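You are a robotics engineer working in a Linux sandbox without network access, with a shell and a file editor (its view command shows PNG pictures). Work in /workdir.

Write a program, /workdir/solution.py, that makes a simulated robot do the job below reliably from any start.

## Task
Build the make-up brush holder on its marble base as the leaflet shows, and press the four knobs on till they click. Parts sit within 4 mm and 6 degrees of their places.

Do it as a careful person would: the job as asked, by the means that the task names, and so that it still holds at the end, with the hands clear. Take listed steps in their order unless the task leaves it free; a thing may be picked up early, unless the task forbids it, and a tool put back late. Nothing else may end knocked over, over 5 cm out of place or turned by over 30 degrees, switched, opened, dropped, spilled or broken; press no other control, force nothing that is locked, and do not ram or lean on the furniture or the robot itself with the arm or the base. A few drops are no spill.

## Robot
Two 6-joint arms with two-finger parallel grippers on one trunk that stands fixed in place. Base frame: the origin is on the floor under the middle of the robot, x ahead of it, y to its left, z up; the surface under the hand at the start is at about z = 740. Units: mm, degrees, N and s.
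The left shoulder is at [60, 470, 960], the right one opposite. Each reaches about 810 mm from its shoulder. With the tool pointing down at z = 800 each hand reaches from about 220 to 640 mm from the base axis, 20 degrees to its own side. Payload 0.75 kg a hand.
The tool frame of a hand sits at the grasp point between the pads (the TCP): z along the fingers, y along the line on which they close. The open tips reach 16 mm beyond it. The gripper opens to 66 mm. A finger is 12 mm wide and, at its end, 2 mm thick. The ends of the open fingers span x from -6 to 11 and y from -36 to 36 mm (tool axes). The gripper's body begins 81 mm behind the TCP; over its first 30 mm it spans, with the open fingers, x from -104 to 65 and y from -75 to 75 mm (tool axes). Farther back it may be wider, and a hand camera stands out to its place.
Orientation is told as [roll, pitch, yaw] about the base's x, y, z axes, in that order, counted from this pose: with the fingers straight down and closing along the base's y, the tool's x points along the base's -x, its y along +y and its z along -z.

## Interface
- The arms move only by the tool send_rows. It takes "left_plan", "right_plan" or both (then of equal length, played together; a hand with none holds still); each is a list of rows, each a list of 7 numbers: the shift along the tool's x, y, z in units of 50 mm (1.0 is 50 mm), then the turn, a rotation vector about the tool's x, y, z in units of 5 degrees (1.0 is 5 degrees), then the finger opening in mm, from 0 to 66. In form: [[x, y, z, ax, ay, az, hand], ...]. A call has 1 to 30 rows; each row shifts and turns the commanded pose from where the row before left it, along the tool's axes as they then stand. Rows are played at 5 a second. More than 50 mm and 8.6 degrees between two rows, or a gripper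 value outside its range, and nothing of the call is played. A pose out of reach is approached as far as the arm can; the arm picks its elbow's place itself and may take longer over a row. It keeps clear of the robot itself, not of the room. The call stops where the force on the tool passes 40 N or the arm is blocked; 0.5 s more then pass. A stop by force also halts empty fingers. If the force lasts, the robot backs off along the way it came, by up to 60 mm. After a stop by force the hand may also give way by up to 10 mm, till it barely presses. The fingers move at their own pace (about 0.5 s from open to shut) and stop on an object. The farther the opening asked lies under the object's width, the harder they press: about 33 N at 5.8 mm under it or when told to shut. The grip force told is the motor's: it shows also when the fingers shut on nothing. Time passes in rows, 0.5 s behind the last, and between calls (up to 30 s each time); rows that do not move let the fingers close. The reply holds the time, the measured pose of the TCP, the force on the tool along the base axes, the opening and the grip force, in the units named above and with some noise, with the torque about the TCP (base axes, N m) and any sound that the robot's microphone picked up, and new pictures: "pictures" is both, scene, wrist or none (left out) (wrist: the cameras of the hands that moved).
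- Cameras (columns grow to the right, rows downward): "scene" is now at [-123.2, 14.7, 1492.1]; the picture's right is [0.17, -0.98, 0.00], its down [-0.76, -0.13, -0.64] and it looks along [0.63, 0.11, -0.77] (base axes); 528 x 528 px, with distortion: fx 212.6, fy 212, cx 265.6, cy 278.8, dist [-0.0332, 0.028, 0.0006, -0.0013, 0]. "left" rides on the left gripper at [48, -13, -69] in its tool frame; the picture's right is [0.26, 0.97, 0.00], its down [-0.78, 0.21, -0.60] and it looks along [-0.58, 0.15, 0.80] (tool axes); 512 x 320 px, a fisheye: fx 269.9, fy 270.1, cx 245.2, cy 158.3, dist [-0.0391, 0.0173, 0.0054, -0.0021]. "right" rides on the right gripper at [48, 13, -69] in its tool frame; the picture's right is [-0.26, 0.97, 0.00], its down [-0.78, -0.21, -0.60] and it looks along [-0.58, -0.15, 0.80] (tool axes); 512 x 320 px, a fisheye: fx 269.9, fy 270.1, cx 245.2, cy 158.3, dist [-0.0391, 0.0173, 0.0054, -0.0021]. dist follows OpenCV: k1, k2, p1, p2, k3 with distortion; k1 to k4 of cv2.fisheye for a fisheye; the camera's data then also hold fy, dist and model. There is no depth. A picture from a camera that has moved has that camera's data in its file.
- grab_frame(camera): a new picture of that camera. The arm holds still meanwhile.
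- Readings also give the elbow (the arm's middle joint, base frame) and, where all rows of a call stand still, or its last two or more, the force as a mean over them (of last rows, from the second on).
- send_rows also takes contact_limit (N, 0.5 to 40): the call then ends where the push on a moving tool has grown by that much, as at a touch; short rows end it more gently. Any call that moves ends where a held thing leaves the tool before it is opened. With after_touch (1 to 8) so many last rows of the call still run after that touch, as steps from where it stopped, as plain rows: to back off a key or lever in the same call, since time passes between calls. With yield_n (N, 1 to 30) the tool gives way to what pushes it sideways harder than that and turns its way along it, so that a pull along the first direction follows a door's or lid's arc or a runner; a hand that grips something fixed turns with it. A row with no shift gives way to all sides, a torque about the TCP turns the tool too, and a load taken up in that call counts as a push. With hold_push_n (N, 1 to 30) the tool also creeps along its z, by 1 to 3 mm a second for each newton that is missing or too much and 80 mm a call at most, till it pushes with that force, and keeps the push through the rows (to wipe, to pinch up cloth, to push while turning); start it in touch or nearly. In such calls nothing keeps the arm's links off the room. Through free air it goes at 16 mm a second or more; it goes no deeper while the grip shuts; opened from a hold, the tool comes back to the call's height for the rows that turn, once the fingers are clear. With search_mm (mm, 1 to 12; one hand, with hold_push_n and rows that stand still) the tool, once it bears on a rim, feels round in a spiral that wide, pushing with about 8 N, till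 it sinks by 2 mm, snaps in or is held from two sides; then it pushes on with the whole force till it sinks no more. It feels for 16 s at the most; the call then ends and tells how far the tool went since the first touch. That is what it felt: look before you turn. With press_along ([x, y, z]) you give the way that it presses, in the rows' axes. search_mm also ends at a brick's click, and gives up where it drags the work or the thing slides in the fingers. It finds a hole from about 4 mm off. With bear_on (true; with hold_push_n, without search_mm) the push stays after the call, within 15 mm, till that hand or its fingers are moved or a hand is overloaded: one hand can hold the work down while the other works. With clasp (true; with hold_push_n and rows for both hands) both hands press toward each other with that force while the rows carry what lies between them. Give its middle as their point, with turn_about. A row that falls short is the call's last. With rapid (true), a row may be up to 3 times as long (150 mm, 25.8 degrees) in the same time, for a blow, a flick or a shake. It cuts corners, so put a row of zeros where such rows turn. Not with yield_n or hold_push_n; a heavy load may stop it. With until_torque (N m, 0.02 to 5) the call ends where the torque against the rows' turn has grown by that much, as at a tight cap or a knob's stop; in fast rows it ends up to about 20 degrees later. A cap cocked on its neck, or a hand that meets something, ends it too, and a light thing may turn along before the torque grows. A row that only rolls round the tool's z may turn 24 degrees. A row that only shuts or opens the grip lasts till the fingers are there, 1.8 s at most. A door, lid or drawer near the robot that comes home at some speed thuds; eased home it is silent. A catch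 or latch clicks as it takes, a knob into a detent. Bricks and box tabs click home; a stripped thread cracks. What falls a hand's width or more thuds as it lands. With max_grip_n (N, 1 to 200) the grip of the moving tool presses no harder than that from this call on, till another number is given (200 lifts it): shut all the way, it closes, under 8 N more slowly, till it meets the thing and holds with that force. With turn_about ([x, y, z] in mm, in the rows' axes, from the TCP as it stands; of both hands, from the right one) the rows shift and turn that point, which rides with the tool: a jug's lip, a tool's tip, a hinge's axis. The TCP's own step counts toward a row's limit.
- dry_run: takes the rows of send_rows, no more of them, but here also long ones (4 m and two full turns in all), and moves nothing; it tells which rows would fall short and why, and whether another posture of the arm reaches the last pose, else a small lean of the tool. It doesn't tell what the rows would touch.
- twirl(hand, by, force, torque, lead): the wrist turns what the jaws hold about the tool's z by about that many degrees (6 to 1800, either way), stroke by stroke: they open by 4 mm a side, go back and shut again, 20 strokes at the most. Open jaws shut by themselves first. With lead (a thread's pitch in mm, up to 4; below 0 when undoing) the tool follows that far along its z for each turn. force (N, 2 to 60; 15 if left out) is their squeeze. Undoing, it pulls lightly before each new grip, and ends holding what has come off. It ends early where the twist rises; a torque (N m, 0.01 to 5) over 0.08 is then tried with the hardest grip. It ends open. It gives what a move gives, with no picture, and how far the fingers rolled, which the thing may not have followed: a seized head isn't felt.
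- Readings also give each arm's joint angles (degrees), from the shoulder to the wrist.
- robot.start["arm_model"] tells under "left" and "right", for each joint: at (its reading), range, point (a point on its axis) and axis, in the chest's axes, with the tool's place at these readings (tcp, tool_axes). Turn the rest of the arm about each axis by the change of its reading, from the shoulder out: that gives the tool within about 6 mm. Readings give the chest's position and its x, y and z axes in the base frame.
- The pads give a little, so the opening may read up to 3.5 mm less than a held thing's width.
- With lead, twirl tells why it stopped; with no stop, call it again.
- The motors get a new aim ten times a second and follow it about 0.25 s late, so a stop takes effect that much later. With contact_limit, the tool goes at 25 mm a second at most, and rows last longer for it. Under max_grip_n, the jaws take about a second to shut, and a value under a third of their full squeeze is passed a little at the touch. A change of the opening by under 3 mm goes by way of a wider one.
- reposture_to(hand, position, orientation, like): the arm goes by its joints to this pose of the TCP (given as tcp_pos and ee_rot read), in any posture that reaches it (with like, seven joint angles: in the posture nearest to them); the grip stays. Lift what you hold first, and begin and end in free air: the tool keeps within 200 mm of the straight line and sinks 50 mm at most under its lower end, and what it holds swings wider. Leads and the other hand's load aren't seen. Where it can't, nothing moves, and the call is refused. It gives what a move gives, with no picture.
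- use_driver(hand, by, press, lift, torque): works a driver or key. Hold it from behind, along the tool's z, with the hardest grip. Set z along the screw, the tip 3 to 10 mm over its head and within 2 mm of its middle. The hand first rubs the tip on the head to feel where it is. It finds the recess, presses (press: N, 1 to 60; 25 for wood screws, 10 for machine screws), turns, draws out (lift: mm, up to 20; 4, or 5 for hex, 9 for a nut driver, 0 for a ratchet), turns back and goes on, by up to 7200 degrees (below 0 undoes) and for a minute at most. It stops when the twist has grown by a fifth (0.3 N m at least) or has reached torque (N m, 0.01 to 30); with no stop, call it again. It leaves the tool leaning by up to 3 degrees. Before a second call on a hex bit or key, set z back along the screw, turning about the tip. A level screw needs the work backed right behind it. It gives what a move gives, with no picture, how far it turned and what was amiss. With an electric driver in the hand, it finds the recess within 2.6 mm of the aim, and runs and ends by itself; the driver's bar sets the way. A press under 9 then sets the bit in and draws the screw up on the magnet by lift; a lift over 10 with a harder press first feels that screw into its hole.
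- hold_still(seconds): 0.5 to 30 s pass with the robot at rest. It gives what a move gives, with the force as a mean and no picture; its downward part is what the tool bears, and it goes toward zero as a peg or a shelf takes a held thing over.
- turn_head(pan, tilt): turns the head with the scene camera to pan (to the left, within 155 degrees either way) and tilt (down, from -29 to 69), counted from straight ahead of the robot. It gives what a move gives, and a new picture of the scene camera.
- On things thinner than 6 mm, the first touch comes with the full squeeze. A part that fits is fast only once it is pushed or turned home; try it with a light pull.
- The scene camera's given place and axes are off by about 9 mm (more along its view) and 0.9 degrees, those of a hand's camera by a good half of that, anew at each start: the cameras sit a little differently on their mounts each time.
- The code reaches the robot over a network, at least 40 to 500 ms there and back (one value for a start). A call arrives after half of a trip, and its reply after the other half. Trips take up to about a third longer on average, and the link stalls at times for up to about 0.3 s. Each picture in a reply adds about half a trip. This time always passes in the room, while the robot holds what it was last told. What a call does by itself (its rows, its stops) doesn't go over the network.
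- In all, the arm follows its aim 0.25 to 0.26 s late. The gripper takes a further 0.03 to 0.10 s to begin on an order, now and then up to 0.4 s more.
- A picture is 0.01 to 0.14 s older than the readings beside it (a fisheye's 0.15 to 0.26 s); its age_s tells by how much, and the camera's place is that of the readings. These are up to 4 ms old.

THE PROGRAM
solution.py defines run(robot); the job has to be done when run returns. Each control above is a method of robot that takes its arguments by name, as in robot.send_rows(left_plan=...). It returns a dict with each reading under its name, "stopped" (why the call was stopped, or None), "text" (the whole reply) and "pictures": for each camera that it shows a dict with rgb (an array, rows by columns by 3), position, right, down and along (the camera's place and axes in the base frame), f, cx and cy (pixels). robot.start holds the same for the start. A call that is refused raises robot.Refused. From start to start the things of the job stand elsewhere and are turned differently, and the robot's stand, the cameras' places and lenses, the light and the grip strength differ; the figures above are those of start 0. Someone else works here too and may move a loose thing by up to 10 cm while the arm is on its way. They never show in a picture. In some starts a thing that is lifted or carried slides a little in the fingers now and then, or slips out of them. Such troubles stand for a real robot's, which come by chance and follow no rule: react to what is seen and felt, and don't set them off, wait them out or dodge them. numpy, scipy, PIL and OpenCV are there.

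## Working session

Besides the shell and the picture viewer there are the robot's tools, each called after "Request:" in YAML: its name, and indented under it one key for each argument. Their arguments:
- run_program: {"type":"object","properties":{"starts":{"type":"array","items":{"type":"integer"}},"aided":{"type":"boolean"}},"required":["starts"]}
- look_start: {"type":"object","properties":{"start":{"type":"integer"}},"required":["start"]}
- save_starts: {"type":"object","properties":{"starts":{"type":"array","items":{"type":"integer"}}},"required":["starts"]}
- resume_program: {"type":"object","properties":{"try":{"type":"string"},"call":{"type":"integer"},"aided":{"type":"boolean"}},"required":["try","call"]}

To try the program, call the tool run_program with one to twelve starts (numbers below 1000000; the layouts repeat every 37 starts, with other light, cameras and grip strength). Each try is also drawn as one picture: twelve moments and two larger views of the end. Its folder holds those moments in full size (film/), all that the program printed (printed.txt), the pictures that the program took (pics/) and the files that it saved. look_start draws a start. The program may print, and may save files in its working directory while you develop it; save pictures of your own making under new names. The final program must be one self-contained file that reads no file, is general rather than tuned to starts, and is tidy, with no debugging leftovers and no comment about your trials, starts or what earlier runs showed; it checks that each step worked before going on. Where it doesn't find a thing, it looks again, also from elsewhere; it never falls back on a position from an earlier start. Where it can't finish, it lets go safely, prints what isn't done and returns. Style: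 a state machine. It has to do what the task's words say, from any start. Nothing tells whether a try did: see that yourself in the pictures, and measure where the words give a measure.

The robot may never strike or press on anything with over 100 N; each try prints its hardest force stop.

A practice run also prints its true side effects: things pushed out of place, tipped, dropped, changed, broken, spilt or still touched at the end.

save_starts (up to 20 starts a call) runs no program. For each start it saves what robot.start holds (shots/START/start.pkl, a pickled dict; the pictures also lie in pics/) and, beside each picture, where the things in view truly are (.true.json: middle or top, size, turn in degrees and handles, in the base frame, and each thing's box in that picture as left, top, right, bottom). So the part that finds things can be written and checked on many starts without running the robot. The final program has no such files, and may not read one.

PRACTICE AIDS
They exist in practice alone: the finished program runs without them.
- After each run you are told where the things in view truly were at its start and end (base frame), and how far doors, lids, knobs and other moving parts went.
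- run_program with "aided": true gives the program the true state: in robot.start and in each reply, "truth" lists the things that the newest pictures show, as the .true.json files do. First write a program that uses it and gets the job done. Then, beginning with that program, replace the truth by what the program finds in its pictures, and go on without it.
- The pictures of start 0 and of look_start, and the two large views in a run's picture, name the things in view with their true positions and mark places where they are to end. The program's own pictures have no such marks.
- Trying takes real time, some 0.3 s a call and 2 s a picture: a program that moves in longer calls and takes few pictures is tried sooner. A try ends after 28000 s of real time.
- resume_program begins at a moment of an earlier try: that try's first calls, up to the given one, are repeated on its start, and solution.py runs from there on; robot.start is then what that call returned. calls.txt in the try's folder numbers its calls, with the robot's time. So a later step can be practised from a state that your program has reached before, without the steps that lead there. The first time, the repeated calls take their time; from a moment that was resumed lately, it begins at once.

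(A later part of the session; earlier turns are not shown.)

Request:
run_program:
  starts: [1144,1142,1145,1146,1147,1148,1149,1150,1151,1152,1153,1154]

```text
start 1144: the program ran to its end; ended at 1178 s after 738 calls; force stops 0; side effects: none; picture: runs/041_start1144/film.png
truly, at the start (base frame, mm): marble base middle [525.0, 224.0, 748.0], turned 11.0 degrees; pink pane middle [375.0, 570.0, 795.0], turned 4.0 degrees; pink pane middle [378.0, 530.0, 795.0], turned 4.0 degrees; pink pane middle [381.0, 490.0, 795.0], turned 4.0 degrees; pink pane middle [384.0, 451.0, 795.0], turned 4.0 degrees; white divider middle [387.0, 411.0, 793.0], turned 4.0 degrees; teal divider middle [390.0, 371.0, 793.0], turned 4.0 degrees; grooved post middle [485.0, 69.0, 808.0], turned -90.0 degrees; grooved post middle [485.0, 13.0, 808.0], turned -90.0 degrees; grooved post middle [485.0, -43.0, 808.0], turned -90.0 degrees; grooved post middle [485.0, -99.0, 808.0], turned -90.0 degrees; top frame middle [385.0, 40.0, 764.0], turned -90.0 degrees; pearl knob middle [289.0, -152.0, 749.0], turned -130.0 degrees; pearl knob middle [563.0, -198.0, 749.0], turned -86.0 degrees; pearl knob middle [384.0, 223.0, 749.0], turned -114.0 degrees; pearl knob middle [513.0, -273.0, 749.0], turned -63.0 degrees
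truly, at the end (base frame, mm): marble base middle [275.0, 199.0, 748.0], turned -14.0 degrees; pink pane middle [232.0, 209.0, 799.0], turned -104.0 degrees; pink pane middle [285.0, 242.0, 799.0], turned -13.0 degrees; pink pane middle [265.0, 156.0, 799.0], turned -14.0 degrees; pink pane middle [318.0, 188.0, 799.0], turned -104.0 degrees; white divider middle [275.0, 199.0, 793.0], turned -13.0 degrees; teal divider middle [275.0, 199.0, 793.0], turned 76.0 degrees; grooved post middle [307.0, 146.0, 801.0], turned -104.0 degrees; grooved post middle [328.0, 232.0, 801.0], turned -103.0 degrees; grooved post middle [222.0, 167.0, 801.0], turned -103.0 degrees; grooved post middle [243.0, 252.0, 801.0], turned -104.0 degrees; top frame middle [275.0, 199.0, 844.0], turned -104.0 degrees; pearl knob middle [243.0, 252.0, 856.0], turned 51.0 degrees; pearl knob middle [307.0, 146.0, 856.0], turned 164.0 degrees; pearl knob middle [222.0, 167.0, 856.0], turned 175.0 degrees; pearl knob middle [328.0, 232.0, 856.0], turned -156.0 degrees
The holder is built.

start 1142: the program ran to its end; ended at 947 s after 589 calls; force stops 0; side effects: none; picture: runs/041_start1142/film.png
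truly, at the start (base frame, mm): marble base middle [381.0, 126.0, 748.0], turned -128.0 degrees; pink pane middle [479.0, 456.0, 795.0], turned 3.0 degrees; pink pane middle [481.0, 416.0, 795.0], turned 3.0 degrees; pink pane middle [483.0, 376.0, 795.0], turned 3.0 degrees; pink pane middle [485.0, 336.0, 795.0], turned 3.0 degrees; white divider middle [487.0, 297.0, 793.0], turned 3.0 degrees; teal divider middle [489.0, 257.0, 793.0], turned 3.0 degrees; grooved post middle [447.0, -37.0, 808.0], turned -97.0 degrees; grooved post middle [440.0, -92.0, 808.0], turned -97.0 degrees; grooved post middle [433.0, -148.0, 808.0], turned -97.0 degrees; grooved post middle [427.0, -204.0, 808.0], turned -97.0 degrees; top frame middle [344.0, -54.0, 764.0], turned -97.0 degrees; pearl knob middle [535.0, -180.0, 749.0], turned 109.0 degrees; pearl knob middle [425.0, -258.0, 749.0], turned 177.0 degrees; pearl knob middle [555.0, -47.0, 749.0], turned -12.0 degrees; pearl knob middle [316.0, -362.0, 749.0], turned -14.0 degrees
truly, at the end (base frame, mm): marble base middle [296.0, 114.0, 748.0], turned -111.0 degrees; pink pane middle [256.0, 131.0, 799.0], turned -111.0 degrees; pink pane middle [312.0, 155.0, 799.0], turned -21.0 degrees; pink pane middle [281.0, 73.0, 799.0], turned -22.0 degrees; pink pane middle [337.0, 99.0, 799.0], turned -111.0 degrees; white divider middle [297.0, 114.0, 793.0], turned -21.0 degrees; teal divider middle [296.0, 114.0, 793.0], turned 69.0 degrees; grooved post middle [353.0, 139.0, 801.0], turned -21.0 degrees; grooved post middle [271.0, 171.0, 801.0], turned -21.0 degrees; grooved post middle [321.0, 57.0, 801.0], turned -22.0 degrees; grooved post middle [240.0, 90.0, 801.0], turned -21.0 degrees; top frame middle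 [296.0, 114.0, 844.0], turned -22.0 degrees; pearl knob middle [240.0, 90.0, 856.0], turned 118.0 degrees; pearl knob middle [321.0, 57.0, 856.0], turned 34.0 degrees; pearl knob middle [353.0, 139.0, 856.0], turned 17.0 degrees; pearl knob middle [271.0, 171.0, 856.0], turned -44.0 degrees
The holder is built.

start 1145: the program ran to its end; ended at 809 s after 542 calls; force stops 0; side effects: none; picture: runs/041_start1145/film.png
truly, at the start (base frame, mm): marble base middle [351.0, 83.0, 748.0], turned -99.0 degrees; pink pane middle [391.0, 411.0, 795.0], turned 19.0 degrees; pink pane middle [404.0, 374.0, 795.0], turned 19.0 degrees; pink pane middle [417.0, 336.0, 795.0], turned 19.0 degrees; pink pane middle [430.0, 298.0, 795.0], turned 19.0 degrees; white divider middle [443.0, 261.0, 793.0], turned 19.0 degrees; teal divider middle [456.0, 223.0, 793.0], turned 19.0 degrees; grooved post middle [535.0, -81.0, 808.0], turned -90.0 degrees; grooved post middle [535.0, -137.0, 808.0], turned -90.0 degrees; grooved post middle [535.0, -193.0, 808.0], turned -90.0 degrees; grooved post middle [535.0, -249.0, 808.0], turned -90.0 degrees; top frame middle [435.0, -110.0, 764.0], turned -90.0 degrees; pearl knob middle [606.0, -39.0, 749.0], turned 90.0 degrees; pearl knob middle [384.0, -347.0, 749.0], turned 109.0 degrees; pearl knob middle [353.0, -56.0, 749.0], turned -5.0 degrees; pane board middle [424.0, 316.0, 752.0], turned -71.0 degrees
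truly, at the end (base frame, mm): marble base middle [352.0, 64.0, 748.0], turned -95.0 degrees; pink pane middle [356.0, 108.0, 799.0], turned -5.0 degrees; pink pane middle [308.0, 68.0, 799.0], turned -95.0 degrees; pink pane middle [396.0, 60.0, 799.0], turned -95.0 degrees; pink pane middle [349.0, 20.0, 799.0], turned -5.0 degrees; white divider middle [351.0, 64.0, 793.0], turned -4.0 degrees; teal divider middle [352.0, 64.0, 793.0], turned 86.0 degrees; grooved post middle [400.0, 104.0, 801.0], turned -5.0 degrees; grooved post middle [312.0, 111.0, 801.0], turned -5.0 degrees; grooved post middle [392.0, 16.0, 801.0], turned -5.0 degrees; grooved post middle [305.0, 24.0, 801.0], turned -95.0 degrees; top frame middle [351.0, 63.0, 844.0], turned -95.0 degrees; pearl knob middle [312.0, 111.0, 856.0], turned -19.0 degrees; pearl knob middle [400.0, 104.0, 856.0], turned 105.0 degrees; pearl knob middle [305.0, 24.0, 856.0], turned 164.0 degrees; pearl knob middle [392.0, 16.0, 856.0], turned 10.0 degrees
The holder is built.

start 1146: the program ran to its end; ended at 1220 s after 881 calls; force stops 0; side effects: none; picture: runs/041_start1146/film.png
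truly, at the start (base frame, mm): marble base middle [514.0, 90.0, 748.0], turned -99.0 degrees; pink pane middle [530.0, 421.0, 795.0], turned -8.0 degrees; pink pane middle [525.0, 382.0, 795.0], turned -8.0 degrees; pink pane middle [519.0, 342.0, 795.0], turned -8.0 degrees; pink pane middle [513.0, 303.0, 795.0], turned -8.0 degrees; white divider middle [507.0, 263.0, 793.0], turned -8.0 degrees; teal divider middle [502.0, 224.0, 793.0], turned -8.0 degrees; grooved post middle [535.0, -81.0, 808.0], turned -90.0 degrees; grooved post middle [535.0, -137.0, 808.0], turned -90.0 degrees; grooved post middle [535.0, -193.0, 808.0], turned -90.0 degrees; grooved post middle [535.0, -249.0, 808.0], turned -90.0 degrees; top frame middle [435.0, -110.0, 764.0], turned -90.0 degrees; pearl knob middle [616.0, -99.0, 749.0], turned 19.0 degrees; pearl knob middle [266.0, -92.0, 749.0], turned 2.0 degrees; pearl knob middle [348.0, 31.0, 749.0], turned -69.0 degrees; pearl knob middle [328.0, -100.0, 749.0], turned 101.0 degrees
truly, at the end (base frame, mm): marble base middle [319.0, 75.0, 748.0], turned -98.0 degrees; pink pane middle [325.0, 118.0, 799.0], turned -8.0 degrees; pink pane middle [275.0, 80.0, 799.0], turned -98.0 degrees; pink pane middle [362.0, 69.0, 799.0], turned -98.0 degrees; pink pane middle [313.0, 31.0, 799.0], turned -8.0 degrees; white divider middle [319.0, 74.0, 793.0], turned -98.0 degrees; teal divider middle [318.0, 74.0, 793.0], turned 172.0 degrees; grooved post middle [368.0, 112.0, 801.0], turned -8.0 degrees; grooved post middle [281.0, 125.0, 801.0], turned -8.0 degrees; grooved post middle [356.0, 25.0, 801.0], turned -8.0 degrees; grooved post middle [269.0, 37.0, 801.0], turned -8.0 degrees; top frame middle [318.0, 74.0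, 844.0], turned -8.0 degrees; pearl knob middle [368.0, 112.0, 856.0], turned 41.0 degrees; pearl knob middle [69.0, -151.0, 55.0], turned 99.0 degrees; pearl knob middle [356.0, 25.0, 856.0], turned -105.0 degrees; pearl knob middle [281.0, 125.0, 856.0], turned 23.0 degrees
Not done (a part was not found): knob

start 1147: the program ran to its end; ended at 1046 s after 602 calls; force stops 0; side effects: none; picture: runs/041_start1147/film.png
truly, at the start (base frame, mm): marble base middle [515.0, 76.0, 748.0], turned -106.0 degrees; pink pane middle [472.0, 420.0, 795.0], turned -9.0 degrees; pink pane middle [466.0, 381.0, 795.0], turned -9.0 degrees; pink pane middle [459.0, 341.0, 795.0], turned -9.0 degrees; pink pane middle [453.0, 302.0, 795.0], turned -9.0 degrees; white divider middle [447.0, 262.0, 793.0], turned -9.0 degrees; teal divider middle [441.0, 223.0, 793.0], turned -9.0 degrees; grooved post middle [535.0, -81.0, 808.0], turned -90.0 degrees; grooved post middle [535.0, -137.0, 808.0], turned -90.0 degrees; grooved post middle [535.0, -193.0, 808.0], turned -90.0 degrees; grooved post middle [535.0, -249.0, 808.0], turned -90.0 degrees; top frame middle [435.0, -110.0, 764.0], turned -90.0 degrees; pearl knob middle [498.0, -310.0, 749.0], turned 68.0 degrees; pearl knob middle [336.0, 92.0, 749.0], turned -127.0 degrees; pearl knob middle [353.0, -81.0, 749.0], turned -77.0 degrees; pane board middle [456.0, 320.0, 752.0], turned -99.0 degrees
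truly, at the end (base frame, mm): marble base middle [374.0, 57.0, 748.0], turned -105.0 degrees; pink pane middle [332.0, 69.0, 799.0], turned -105.0 degrees; pink pane middle [386.0, 100.0, 799.0], turned -16.0 degrees; pink pane middle [363.0, 14.0, 799.0], turned -15.0 degrees; pink pane middle [417.0, 46.0, 799.0], turned -105.0 degrees; white divider middle [374.0, 57.0, 793.0], turned -15.0 degrees; teal divider middle [374.0, 56.0, 793.0], turned 75.0 degrees; grooved post middle [428.0, 88.0, 801.0], turned -15.0 degrees; grooved post middle [343.0, 111.0, 801.0], turned -15.0 degrees; grooved post middle [405.0, 3.0, 801.0], turned -16.0 degrees; grooved post middle [320.0, 26.0, 801.0], turned -106.0 degrees; top frame middle [373.0, 56.0, 844.0], turned -105.0 degrees; pearl knob middle [320.0, 26.0, 856.0], turned -47.0 degrees; pearl knob middle [405.0, 3.0, 856.0], turned -9.0 degrees; pearl knob middle [343.0, 111.0, 856.0], turned -4.0 degrees; pearl knob middle [428.0, 88.0, 856.0], turned -11.0 degrees
The holder is built.

start 1148: the program ran to its end; ended at 1140 s after 605 calls; force stops 0; side effects: none; picture: runs/041_start1148/film.png
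truly, at the start (base frame, mm): marble base middle [406.0, 120.0, 748.0], turned 126.0 degrees; pink pane middle [372.0, 460.0, 795.0], turned 8.0 degrees; pink pane middle [377.0, 420.0, 795.0], turned 8.0 degrees; pink pane middle [382.0, 381.0, 795.0], turned 8.0 degrees; pink pane middle [388.0, 341.0, 795.0], turned 8.0 degrees; white divider middle [393.0, 302.0, 793.0], turned 8.0 degrees; teal divider middle [398.0, 262.0, 793.0], turned 8.0 degrees; grooved post middle [490.0, -28.0, 808.0], turned -89.0 degrees; grooved post middle [490.0, -84.0, 808.0], turned -89.0 degrees; grooved post middle [491.0, -140.0, 808.0], turned -89.0 degrees; grooved post middle [491.0, -196.0, 808.0], turned -89.0 degrees; top frame middle [390.0, -58.0, 764.0], turned -89.0 degrees; pearl knob middle [328.0, -193.0, 758.0], turned 70.0 degrees; pearl knob middle [275.0, -149.0, 749.0], turned -21.0 degrees; pane board middle [385.0, 360.0, 752.0], turned -82.0 degrees; brush holder leaflet middle [707.0, 178.0, 873.0], turned -89.0 degrees
truly, at the end (base frame, mm): marble base middle [283.0, 84.0, 748.0], turned 101.0 degrees; pink pane middle [274.0, 127.0, 799.0], turned 11.0 degrees; pink pane middle [240.0, 75.0, 799.0], turned -79.0 degrees; pink pane middle [326.0, 93.0, 799.0], turned -78.0 degrees; pink pane middle [292.0, 40.0, 799.0], turned 11.0 degrees; white divider middle [283.0, 83.0, 793.0], turned -79.0 degrees; teal divider middle [283.0, 84.0, 793.0], turned -169.0 degrees; grooved post middle [318.0, 136.0, 801.0], turned 11.0 degrees; grooved post middle [231.0, 118.0, 801.0], turned 11.0 degrees; grooved post middle [334.0, 49.0, 801.0], turned 11.0 degrees; grooved post middle [248.0, 32.0, 801.0], turned -79.0 degrees; top frame middle [282.0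, 83.0, 844.0], turned -169.0 degrees; pearl knob middle [318.0, 136.0, 856.0], turned 152.0 degrees; pearl knob middle [231.0, 118.0, 856.0], turned -60.0 degrees; pearl knob middle [334.0, 49.0, 856.0], turned -134.0 degrees; pearl knob middle [248.0, 32.0, 856.0], turned -36.0 degrees
The holder is built.

start 1149: the program ran to its end; ended at 922 s after 580 calls; force stops 0; side effects: none; picture: runs/041_start1149/film.png
truly, at the start (base frame, mm): marble base middle [420.0, 140.0, 748.0], turned -92.0 degrees; pink pane middle [445.0, 455.0, 795.0], turned -10.0 degrees; pink pane middle [438.0, 415.0, 795.0], turned -10.0 degrees; pink pane middle [431.0, 376.0, 795.0], turned -10.0 degrees; pink pane middle [424.0, 337.0, 795.0], turned -10.0 degrees; white divider middle [417.0, 297.0, 793.0], turned -10.0 degrees; teal divider middle [410.0, 258.0, 793.0], turned -10.0 degrees; grooved post middle [462.0, -23.0, 808.0], turned -86.0 degrees; grooved post middle [466.0, -79.0, 808.0], turned -86.0 degrees; grooved post middle [469.0, -135.0, 808.0], turned -86.0 degrees; grooved post middle [473.0, -190.0, 808.0], turned -86.0 degrees; top frame middle [364.0, -58.0, 764.0], turned -86.0 degrees; pearl knob middle [426.0, -304.0, 749.0], turned 77.0 degrees; pearl knob middle [306.0, 69.0, 749.0], turned -50.0 degrees; pearl knob middle [510.0, 79.0, 749.0], turned -179.0 degrees; pearl knob middle [562.0, -6.0, 749.0], turned 84.0 degrees
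truly, at the end (base frame, mm): marble base middle [293.0, 91.0, 748.0], turned -92.0 degrees; pink pane middle [295.0, 135.0, 799.0], turned -2.0 degrees; pink pane middle [249.0, 92.0, 799.0], turned -92.0 degrees; pink pane middle [338.0, 89.0, 799.0], turned -92.0 degrees; pink pane middle [292.0, 47.0, 799.0], turned -2.0 degrees; white divider middle [293.0, 90.0, 793.0], turned -92.0 degrees; teal divider middle [294.0, 90.0, 793.0], turned 178.0 degrees; grooved post middle [339.0, 133.0, 801.0], turned -2.0 degrees; grooved post middle [251.0, 136.0, 801.0], turned -2.0 degrees; grooved post middle [336.0, 45.0, 801.0], turned -2.0 degrees; grooved post middle [248.0, 48.0, 801.0], turned -1.0 degrees; top frame middle [294.0, 90.0, 844.0], turned -92.0 degrees; pearl knob middle [251.0, 136.0, 856.0], turned 46.0 degrees; pearl knob middle [339.0, 133.0, 856.0], turned -41.0 degrees; pearl knob middle [248.0, 48.0, 856.0], turned 31.0 degrees; pearl knob middle [336.0, 45.0, 856.0], turned 152.0 degrees
The holder is built.

start 1150: the program ran to its end; ended at 887 s after 621 calls; force stops 0; side effects: none; picture: runs/041_start1150/film.png
truly, at the start (base frame, mm): marble base middle [436.0, 72.0, 748.0], turned -49.0 degrees; pink pane middle [431.0, 402.0, 795.0], turned 2.0 degrees; pink pane middle [432.0, 362.0, 795.0], turned 2.0 degrees; pink pane middle [434.0, 322.0, 795.0], turned 2.0 degrees; pink pane middle [435.0, 282.0, 795.0], turned 2.0 degrees; white divider middle [437.0, 242.0, 793.0], turned 2.0 degrees; teal divider middle [439.0, 202.0, 793.0], turned 2.0 degrees; grooved post middle [535.0, -81.0, 808.0], turned -90.0 degrees; grooved post middle [535.0, -137.0, 808.0], turned -90.0 degrees; grooved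 post middle [535.0, -193.0, 808.0], turned -90.0 degrees; grooved post middle [535.0, -249.0, 808.0], turned -90.0 degrees; top frame middle [435.0, -110.0, 764.0], turned -90.0 degrees; pearl knob middle [294.0, 109.0, 749.0], turned 92.0 degrees; pearl knob middle [447.0, -299.0, 749.0], turned -44.0 degrees; pearl knob middle [650.0, -65.0, 749.0], turned 28.0 degrees; pane board middle [435.0, 300.0, 752.0], turned -88.0 degrees
truly, at the end (base frame, mm): marble base middle [373.0, 64.0, 748.0], turned -28.0 degrees; pink pane middle [334.0, 85.0, 799.0], turned -118.0 degrees; pink pane middle [394.0, 103.0, 799.0], turned -28.0 degrees; pink pane middle [352.0, 25.0, 799.0], turned -29.0 degrees; pink pane middle [412.0, 44.0, 799.0], turned -117.0 degrees; white divider middle [373.0, 64.0, 793.0], turned -28.0 degrees; teal divider middle [373.0, 64.0, 793.0], turned 62.0 degrees; grooved post middle [432.0, 83.0, 801.0], turned -28.0 degrees; grooved post middle [354.0, 124.0, 801.0], turned -29.0 degrees; grooved post middle [391.0, 5.0, 801.0], turned -28.0 degrees; grooved post middle [313.0, 46.0, 801.0], turned -117.0 degrees; top frame middle [372.0, 64.0, 844.0], turned -118.0 degrees; pearl knob middle [391.0, 5.0, 856.0], turned 161.0 degrees; pearl knob middle [313.0, 46.0, 856.0], turned -58.0 degrees; pearl knob middle [432.0, 83.0, 856.0], turned 46.0 degrees; pearl knob middle [354.0, 124.0, 856.0], turned -173.0 degrees
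The holder is built.

start 1151: the program ran to its end; ended at 814 s after 550 calls; force stops 0; side effects: none; picture: runs/041_start1151/film.png
truly, at the start (base frame, mm): marble base middle [401.0, 61.0, 748.0], turned 67.0 degrees; pink pane middle [306.0, 412.0, 795.0], turned 6.0 degrees; pink pane middle [310.0, 372.0, 795.0], turned 6.0 degrees; pink pane middle [314.0, 332.0, 795.0], turned 6.0 degrees; pink pane middle [318.0, 292.0, 795.0], turned 6.0 degrees; white divider middle [322.0, 253.0, 793.0], turned 6.0 degrees; teal divider middle [326.0, 213.0, 793.0], turned 6.0 degrees; grooved post middle [431.0, -88.0, 808.0], turned -91.0 degrees; grooved post middle [429.0, -144.0, 808.0], turned -91.0 degrees; grooved post middle [428.0, -200.0, 808.0], turned -91.0 degrees; grooved post middle [427.0, -256.0, 808.0], turned -91.0 degrees; top frame middle [330.0, -115.0, 764.0], turned -91.0 degrees; pearl knob middle [292.0, -223.0, 758.0], turned 46.0 degrees; pearl knob middle [520.0, -169.0, 749.0], turned -92.0 degrees; pearl knob middle [510.0, 60.0, 749.0], turned -124.0 degrees; pearl knob middle [588.0, -194.0, 749.0], turned 72.0 degrees
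truly, at the end (base frame, mm): marble base middle [371.0, 59.0, 748.0], turned 68.0 degrees; pink pane middle [330.0, 75.0, 799.0], turned -112.0 degrees; pink pane middle [388.0, 100.0, 799.0], turned -22.0 degrees; pink pane middle [355.0, 18.0, 799.0], turned -22.0 degrees; pink pane middle [412.0, 42.0, 799.0], turned -112.0 degrees; white divider middle [372.0, 58.0, 793.0], turned -22.0 degrees; teal divider middle [371.0, 58.0, 793.0], turned 68.0 degrees; grooved post middle [428.0, 83.0, 801.0], turned -22.0 degrees; grooved post middle [347.0, 116.0, 801.0], turned -22.0 degrees; grooved post middle [395.0, 1.0, 801.0], turned -22.0 degrees; grooved post middle [314.0, 34.0, 801.0], turned -22.0 degrees; top frame middle [371.0, 58.0, 844.0], turned 68.0 degrees; pearl knob middle [428.0, 83.0, 856.0], turned -55.0 degrees; pearl knob middle [314.0, 34.0, 856.0], turned -74.0 degrees; pearl knob middle [395.0, 1.0, 856.0], turned -24.0 degrees; pearl knob middle [347.0, 116.0, 856.0], turned 51.0 degrees
The holder is built.

start 1152: the program ran to its end; ended at 912 s after 575 calls; force stops 0; side effects: none; picture: runs/041_start1152/film.png
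truly, at the start (base frame, mm): marble base middle [350.0, 122.0, 748.0], turned 35.0 degrees; pink pane middle [482.0, 454.0, 795.0], turned 2.0 degrees; pink pane middle [484.0, 414.0, 795.0], turned 2.0 degrees; pink pane middle [486.0, 375.0, 795.0], turned 2.0 degrees; pink pane middle [487.0, 335.0, 795.0], turned 2.0 degrees; white divider middle [489.0, 295.0, 793.0], turned 2.0 degrees; teal divider middle [491.0, 255.0, 793.0], turned 2.0 degrees; grooved post middle [535.0, -31.0, 808.0], turned -90.0 degrees; grooved post middle [535.0, -87.0, 808.0], turned -90.0 degrees; grooved post middle [535.0, -143.0, 808.0], turned -90.0 degrees; grooved post middle [535.0, -199.0, 808.0], turned -90.0 degrees; top frame middle [435.0, -60.0, 764.0], turned -90.0 degrees; pearl knob middle [484.0, -307.0, 749.0], turned -168.0 degrees; pearl knob middle [598.0, -4.0, 749.0], turned -140.0 degrees; post board middle [463.0, -115.0, 751.0], turned -90.0 degrees; pane board middle [487.0, 353.0, 752.0], turned -88.0 degrees
truly, at the end (base frame, mm): marble base middle [331.0, 108.0, 748.0], turned 62.0 degrees; pink pane middle [292.0, 129.0, 799.0], turned -118.0 degrees; pink pane middle [352.0, 147.0, 799.0], turned -29.0 degrees; pink pane middle [310.0, 69.0, 799.0], turned -28.0 degrees; pink pane middle [370.0, 87.0, 799.0], turned -118.0 degrees; white divider middle [331.0, 107.0, 793.0], turned -28.0 degrees; teal divider middle [331.0, 107.0, 793.0], turned 62.0 degrees; grooved post middle [313.0, 168.0, 801.0], turned -28.0 degrees; grooved post middle [390.0, 126.0, 801.0], turned -29.0 degrees; grooved post middle [271.0, 90.0, 801.0], turned -28.0 degrees; grooved post middle [349.0, 48.0, 801.0], turned -119.0 degrees; top frame middle [330.0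, 108.0, 844.0], turned -118.0 degrees; pearl knob middle [313.0, 168.0, 856.0], turned -155.0 degrees; pearl knob middle [271.0, 90.0, 856.0], turned 173.0 degrees; pearl knob middle [349.0, 48.0, 856.0], turned -79.0 degrees; pearl knob middle [390.0, 126.0, 856.0], turned 96.0 degrees
The holder is built.

start 1153: the program ran to its end; ended at 1175 s after 688 calls; force stops 0; side effects: none; picture: runs/041_start1153/film.png
truly, at the start (base frame, mm): marble base middle [395.0, 82.0, 748.0], turned -111.0 degrees; pink pane middle [336.0, 413.0, 795.0], turned -1.0 degrees; pink pane middle [335.0, 373.0, 795.0], turned -1.0 degrees; pink pane middle [334.0, 333.0, 795.0], turned -1.0 degrees; pink pane middle [333.0, 293.0, 795.0], turned -1.0 degrees; white divider middle [333.0, 253.0, 793.0], turned -1.0 degrees; teal divider middle [332.0, 213.0, 793.0], turned -1.0 degrees; grooved post middle [435.0, -81.0, 808.0], turned -90.0 degrees; grooved post middle [435.0, -137.0, 808.0], turned -90.0 degrees; grooved post middle [435.0, -193.0, 808.0], turned -90.0 degrees; grooved post middle [435.0, -249.0, 808.0], turned -90.0 degrees; top frame middle [335.0, -110.0, 764.0], turned -90.0 degrees; pearl knob middle [530.0, -165.0, 749.0], turned -141.0 degrees; pearl knob middle [409.0, -28.0, 749.0], turned 76.0 degrees; pearl knob middle [263.0, 30.0, 749.0], turned -19.0 degrees; pearl knob middle [280.0, -234.0, 758.0], turned -79.0 degrees
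truly, at the end (base frame, mm): marble base middle [376.0, 65.0, 748.0], turned -113.0 degrees; pink pane middle [335.0, 82.0, 799.0], turned -113.0 degrees; pink pane middle [393.0, 105.0, 799.0], turned -23.0 degrees; pink pane middle [359.0, 24.0, 799.0], turned -23.0 degrees; pink pane middle [416.0, 48.0, 799.0], turned -112.0 degrees; white divider middle [376.0, 65.0, 793.0], turned -23.0 degrees; teal divider middle [376.0, 65.0, 793.0], turned 67.0 degrees; grooved post middle [352.0, 123.0, 801.0], turned -23.0 degrees; grooved post middle [399.0, 8.0, 801.0], turned 67.0 degrees; grooved post middle [318.0, 42.0, 801.0], turned -113.0 degrees; top frame middle [375.0, 65.0, 844.0], turned 67.0 degrees; pearl knob middle [352.0, 123.0, 856.0], turned -175.0 degrees; pearl knob middle [399.0, 7.0, 856.0], turned 162.0 degrees; pearl knob middle [224.0, 55.0, 749.0], turned 21.0 degrees; pearl knob middle [433.0, 89.0, 856.0], turned -172.0 degrees; pane board middle [334.0, 311.0, 752.0], turned -91.0 degrees
Not done (the knob or its seat is out of reach): knob

start 1154: the program ran to its end; ended at 961 s after 587 calls; force stops 0; side effects: none; picture: runs/041_start1154/film.png
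truly, at the start (base frame, mm): marble base middle [480.0, 83.0, 748.0], turned -170.0 degrees; pink pane middle [376.0, 408.0, 795.0], turned 2.0 degrees; pink pane middle [377.0, 368.0, 795.0], turned 2.0 degrees; pink pane middle [378.0, 328.0, 795.0], turned 2.0 degrees; pink pane middle [380.0, 289.0, 795.0], turned 2.0 degrees; white divider middle [381.0, 249.0, 793.0], turned 2.0 degrees; teal divider middle [382.0, 209.0, 793.0], turned 2.0 degrees; grooved post middle [435.0, -81.0, 808.0], turned -90.0 degrees; grooved post middle [435.0, -137.0, 808.0], turned -90.0 degrees; grooved post middle [435.0, -193.0, 808.0], turned -90.0 degrees; grooved post middle [435.0, -249.0, 808.0], turned -90.0 degrees; top frame middle [335.0, -110.0, 764.0], turned -90.0 degrees; pearl knob middle [510.0, -446.0, 749.0], turned 60.0 degrees; pearl knob middle [573.0, -162.0, 749.0], turned 0.0 degrees; pearl knob middle [559.0, -209.0, 749.0], turned -137.0 degrees; pearl knob middle [373.0, -18.0, 749.0], turned 43.0 degrees
truly, at the end (base frame, mm): marble base middle [272.0, 103.0, 748.0], turned 172.0 degrees; pink pane middle [279.0, 147.0, 799.0], turned -8.0 degrees; pink pane middle [229.0, 110.0, 799.0], turned -98.0 degrees; pink pane middle [316.0, 97.0, 799.0], turned -98.0 degrees; pink pane middle [266.0, 59.0, 799.0], turned -8.0 degrees; white divider middle [272.0, 102.0, 793.0], turned -98.0 degrees; teal divider middle [273.0, 103.0, 793.0], turned 172.0 degrees; grooved post middle [322.0, 140.0, 801.0], turned -8.0 degrees; grooved post middle [235.0, 153.0, 801.0], turned -98.0 degrees; grooved post middle [309.0, 53.0, 801.0], turned 82.0 degrees; grooved post middle [223.0, 66.0, 801.0], turned -98.0 degrees; top frame middle [272.0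, 103.0, 844.0], turned 82.0 degrees; pearl knob middle [309.0, 53.0, 856.0], turned 22.0 degrees; pearl knob middle [322.0, 140.0, 856.0], turned 60.0 degrees; pearl knob middle [223.0, 66.0, 856.0], turned -116.0 degrees; pearl knob middle [235.0, 153.0, 856.0], turned 4.0 degrees
The holder is built.
```

```bash
cd /workdir; cp solution.py /tmp/solution_final_041.py; rm -rf /tmp/src_041; cp -r src /tmp/src_041; cat tmp/trk.py; cat tmp/pm.py; python tmp/trk.py runs/041_start1153 | cut -c1-3500; head -c 600 runs/041_start1153/calls.txt; grep -n -i "thud\|left the\|leaves\|slip" runs/041_start1146/calls.txt runs/041_start1153/calls.txt | head
```

```text
import sys,glob,json,os,re
d=sys.argv[1]
t={int(l.split()[0]):float(l.split()[1]) for l in open(d+'/calls.txt')}
out=[]
for f in sorted(glob.glob(d+'/pics/*.json')):
    n,c=os.path.basename(f)[:-5].split('_')
    out.append(f"{int(n)}{c[0]}")
print(' '.join(out))
import sys,cv2,numpy as np
sys.path.insert(0,'/workdir/dev');from mont import mont
run,cols,s=sys.argv[1],int(sys.argv[2]),float(sys.argv[3]);ims=[]
for a in sys.argv[4:]:
    i=cv2.imread(f'/workdir/runs/{run}/pics/{int(a[:-1]):03d}_{"left" if a[-1]=="l" else "right"}.png')[::-1,::-1]
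    i=cv2.resize((255*(i/255.)**.8).astype(np.uint8),None,fx=s,fy=s,interpolation=cv2.INTER_CUBIC);cv2.putText(i,a,(3,14),0,0.5,(0,255,255),1);ims.append(i)
mont(ims,cols,'/workdir/tmp/m.jpg')
0l 0r 0s 7l 9l 12l 13l 17l 24r 27r 29r 30r 34r 38r 45l 50l 54l 58l 60l 75l 78l 89l 94l 96l 117l 119l 128l 128r 132l 132r 141l 141r 148l 148r 151l 153l 162l 162r 166l 166r 168l 168r 175l 175r 177l 177r 192l 192r 197l 197r 203r 205r 215l 215r 226l 226r 231l 231r 235r 237r 246l 246r 254l 254r 260l 260r 264r 266r 277l 277r 287l 287r 292l 292r 295r 298r 306l 306r 316l 316r 321l 321r 324l 326l 336l 336r 339l 339r 343l 343r 353l 353r 358l 358r 363l 363r 366l 368l 377l 377r 380l 380r 384l 384r 391l 391r 397l 397r 402l 402r 405l 407l 417l 417r 420l 420r 425l 425r 434l 434r 439l 439r 445l 445r 448l 450l 458l 458r 461l 461r 466l 466r 475l 475r 480l 480r 485l 485r 491r 493r 502l 502r 504l 504r 513l 513r 518l 518r 523l 524l 527r 529r 538l 538r 540l 540r 548l 548r 553l 553r 560l 562l 571l 571r 574l 574r 579l 579r 584l 584r 590l 593l 598r 601r 604r 606r 615l 615r 618l 618r 625l 625r 630l 630r 635l 638l 643r 646r 649r 653r 656r 659r 662r 665l 668l 671l 674l 677l 680l 685r 688r 691r 697l 698l 701l 704l 709r 712r 715r 718r 721r 724r 727r 730l 734l 737l 740l 743l
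1 1.6 s reposture_to
2 3.2 s reposture_to
3 3.5 s dry_run
4 5.0 s send_rows
5 6.7 s send_rows
6 7.7 s send_rows
7 9.6 s send_rows
8 10.7 s send_rows
9 12.4 s send_rows
10 13.4 s send_rows
11 15.2 s send_rows
12 16.6 s dry_run
13 19.4 s send_rows
14 20.4 s send_rows
15 21.4 s dry_run
16 24.2 s send_rows
17 24.5 s dry_run
18 25.9 s send_rows
19 27.5 s send_rows
20 28.5 s send_rows
21 30.2 s send_rows
22 31.3 s send_rows
23 33.1 s send_rows
24 34.1 s send_rows
25 35.8 s send_rows
26 36.5 s dry_run
27 39.3 s send_rows
28 40.4 s send_rows
29 43.0 s dry_run
30 47.3 s send_rows
31 48.3 s send_rows
32
```

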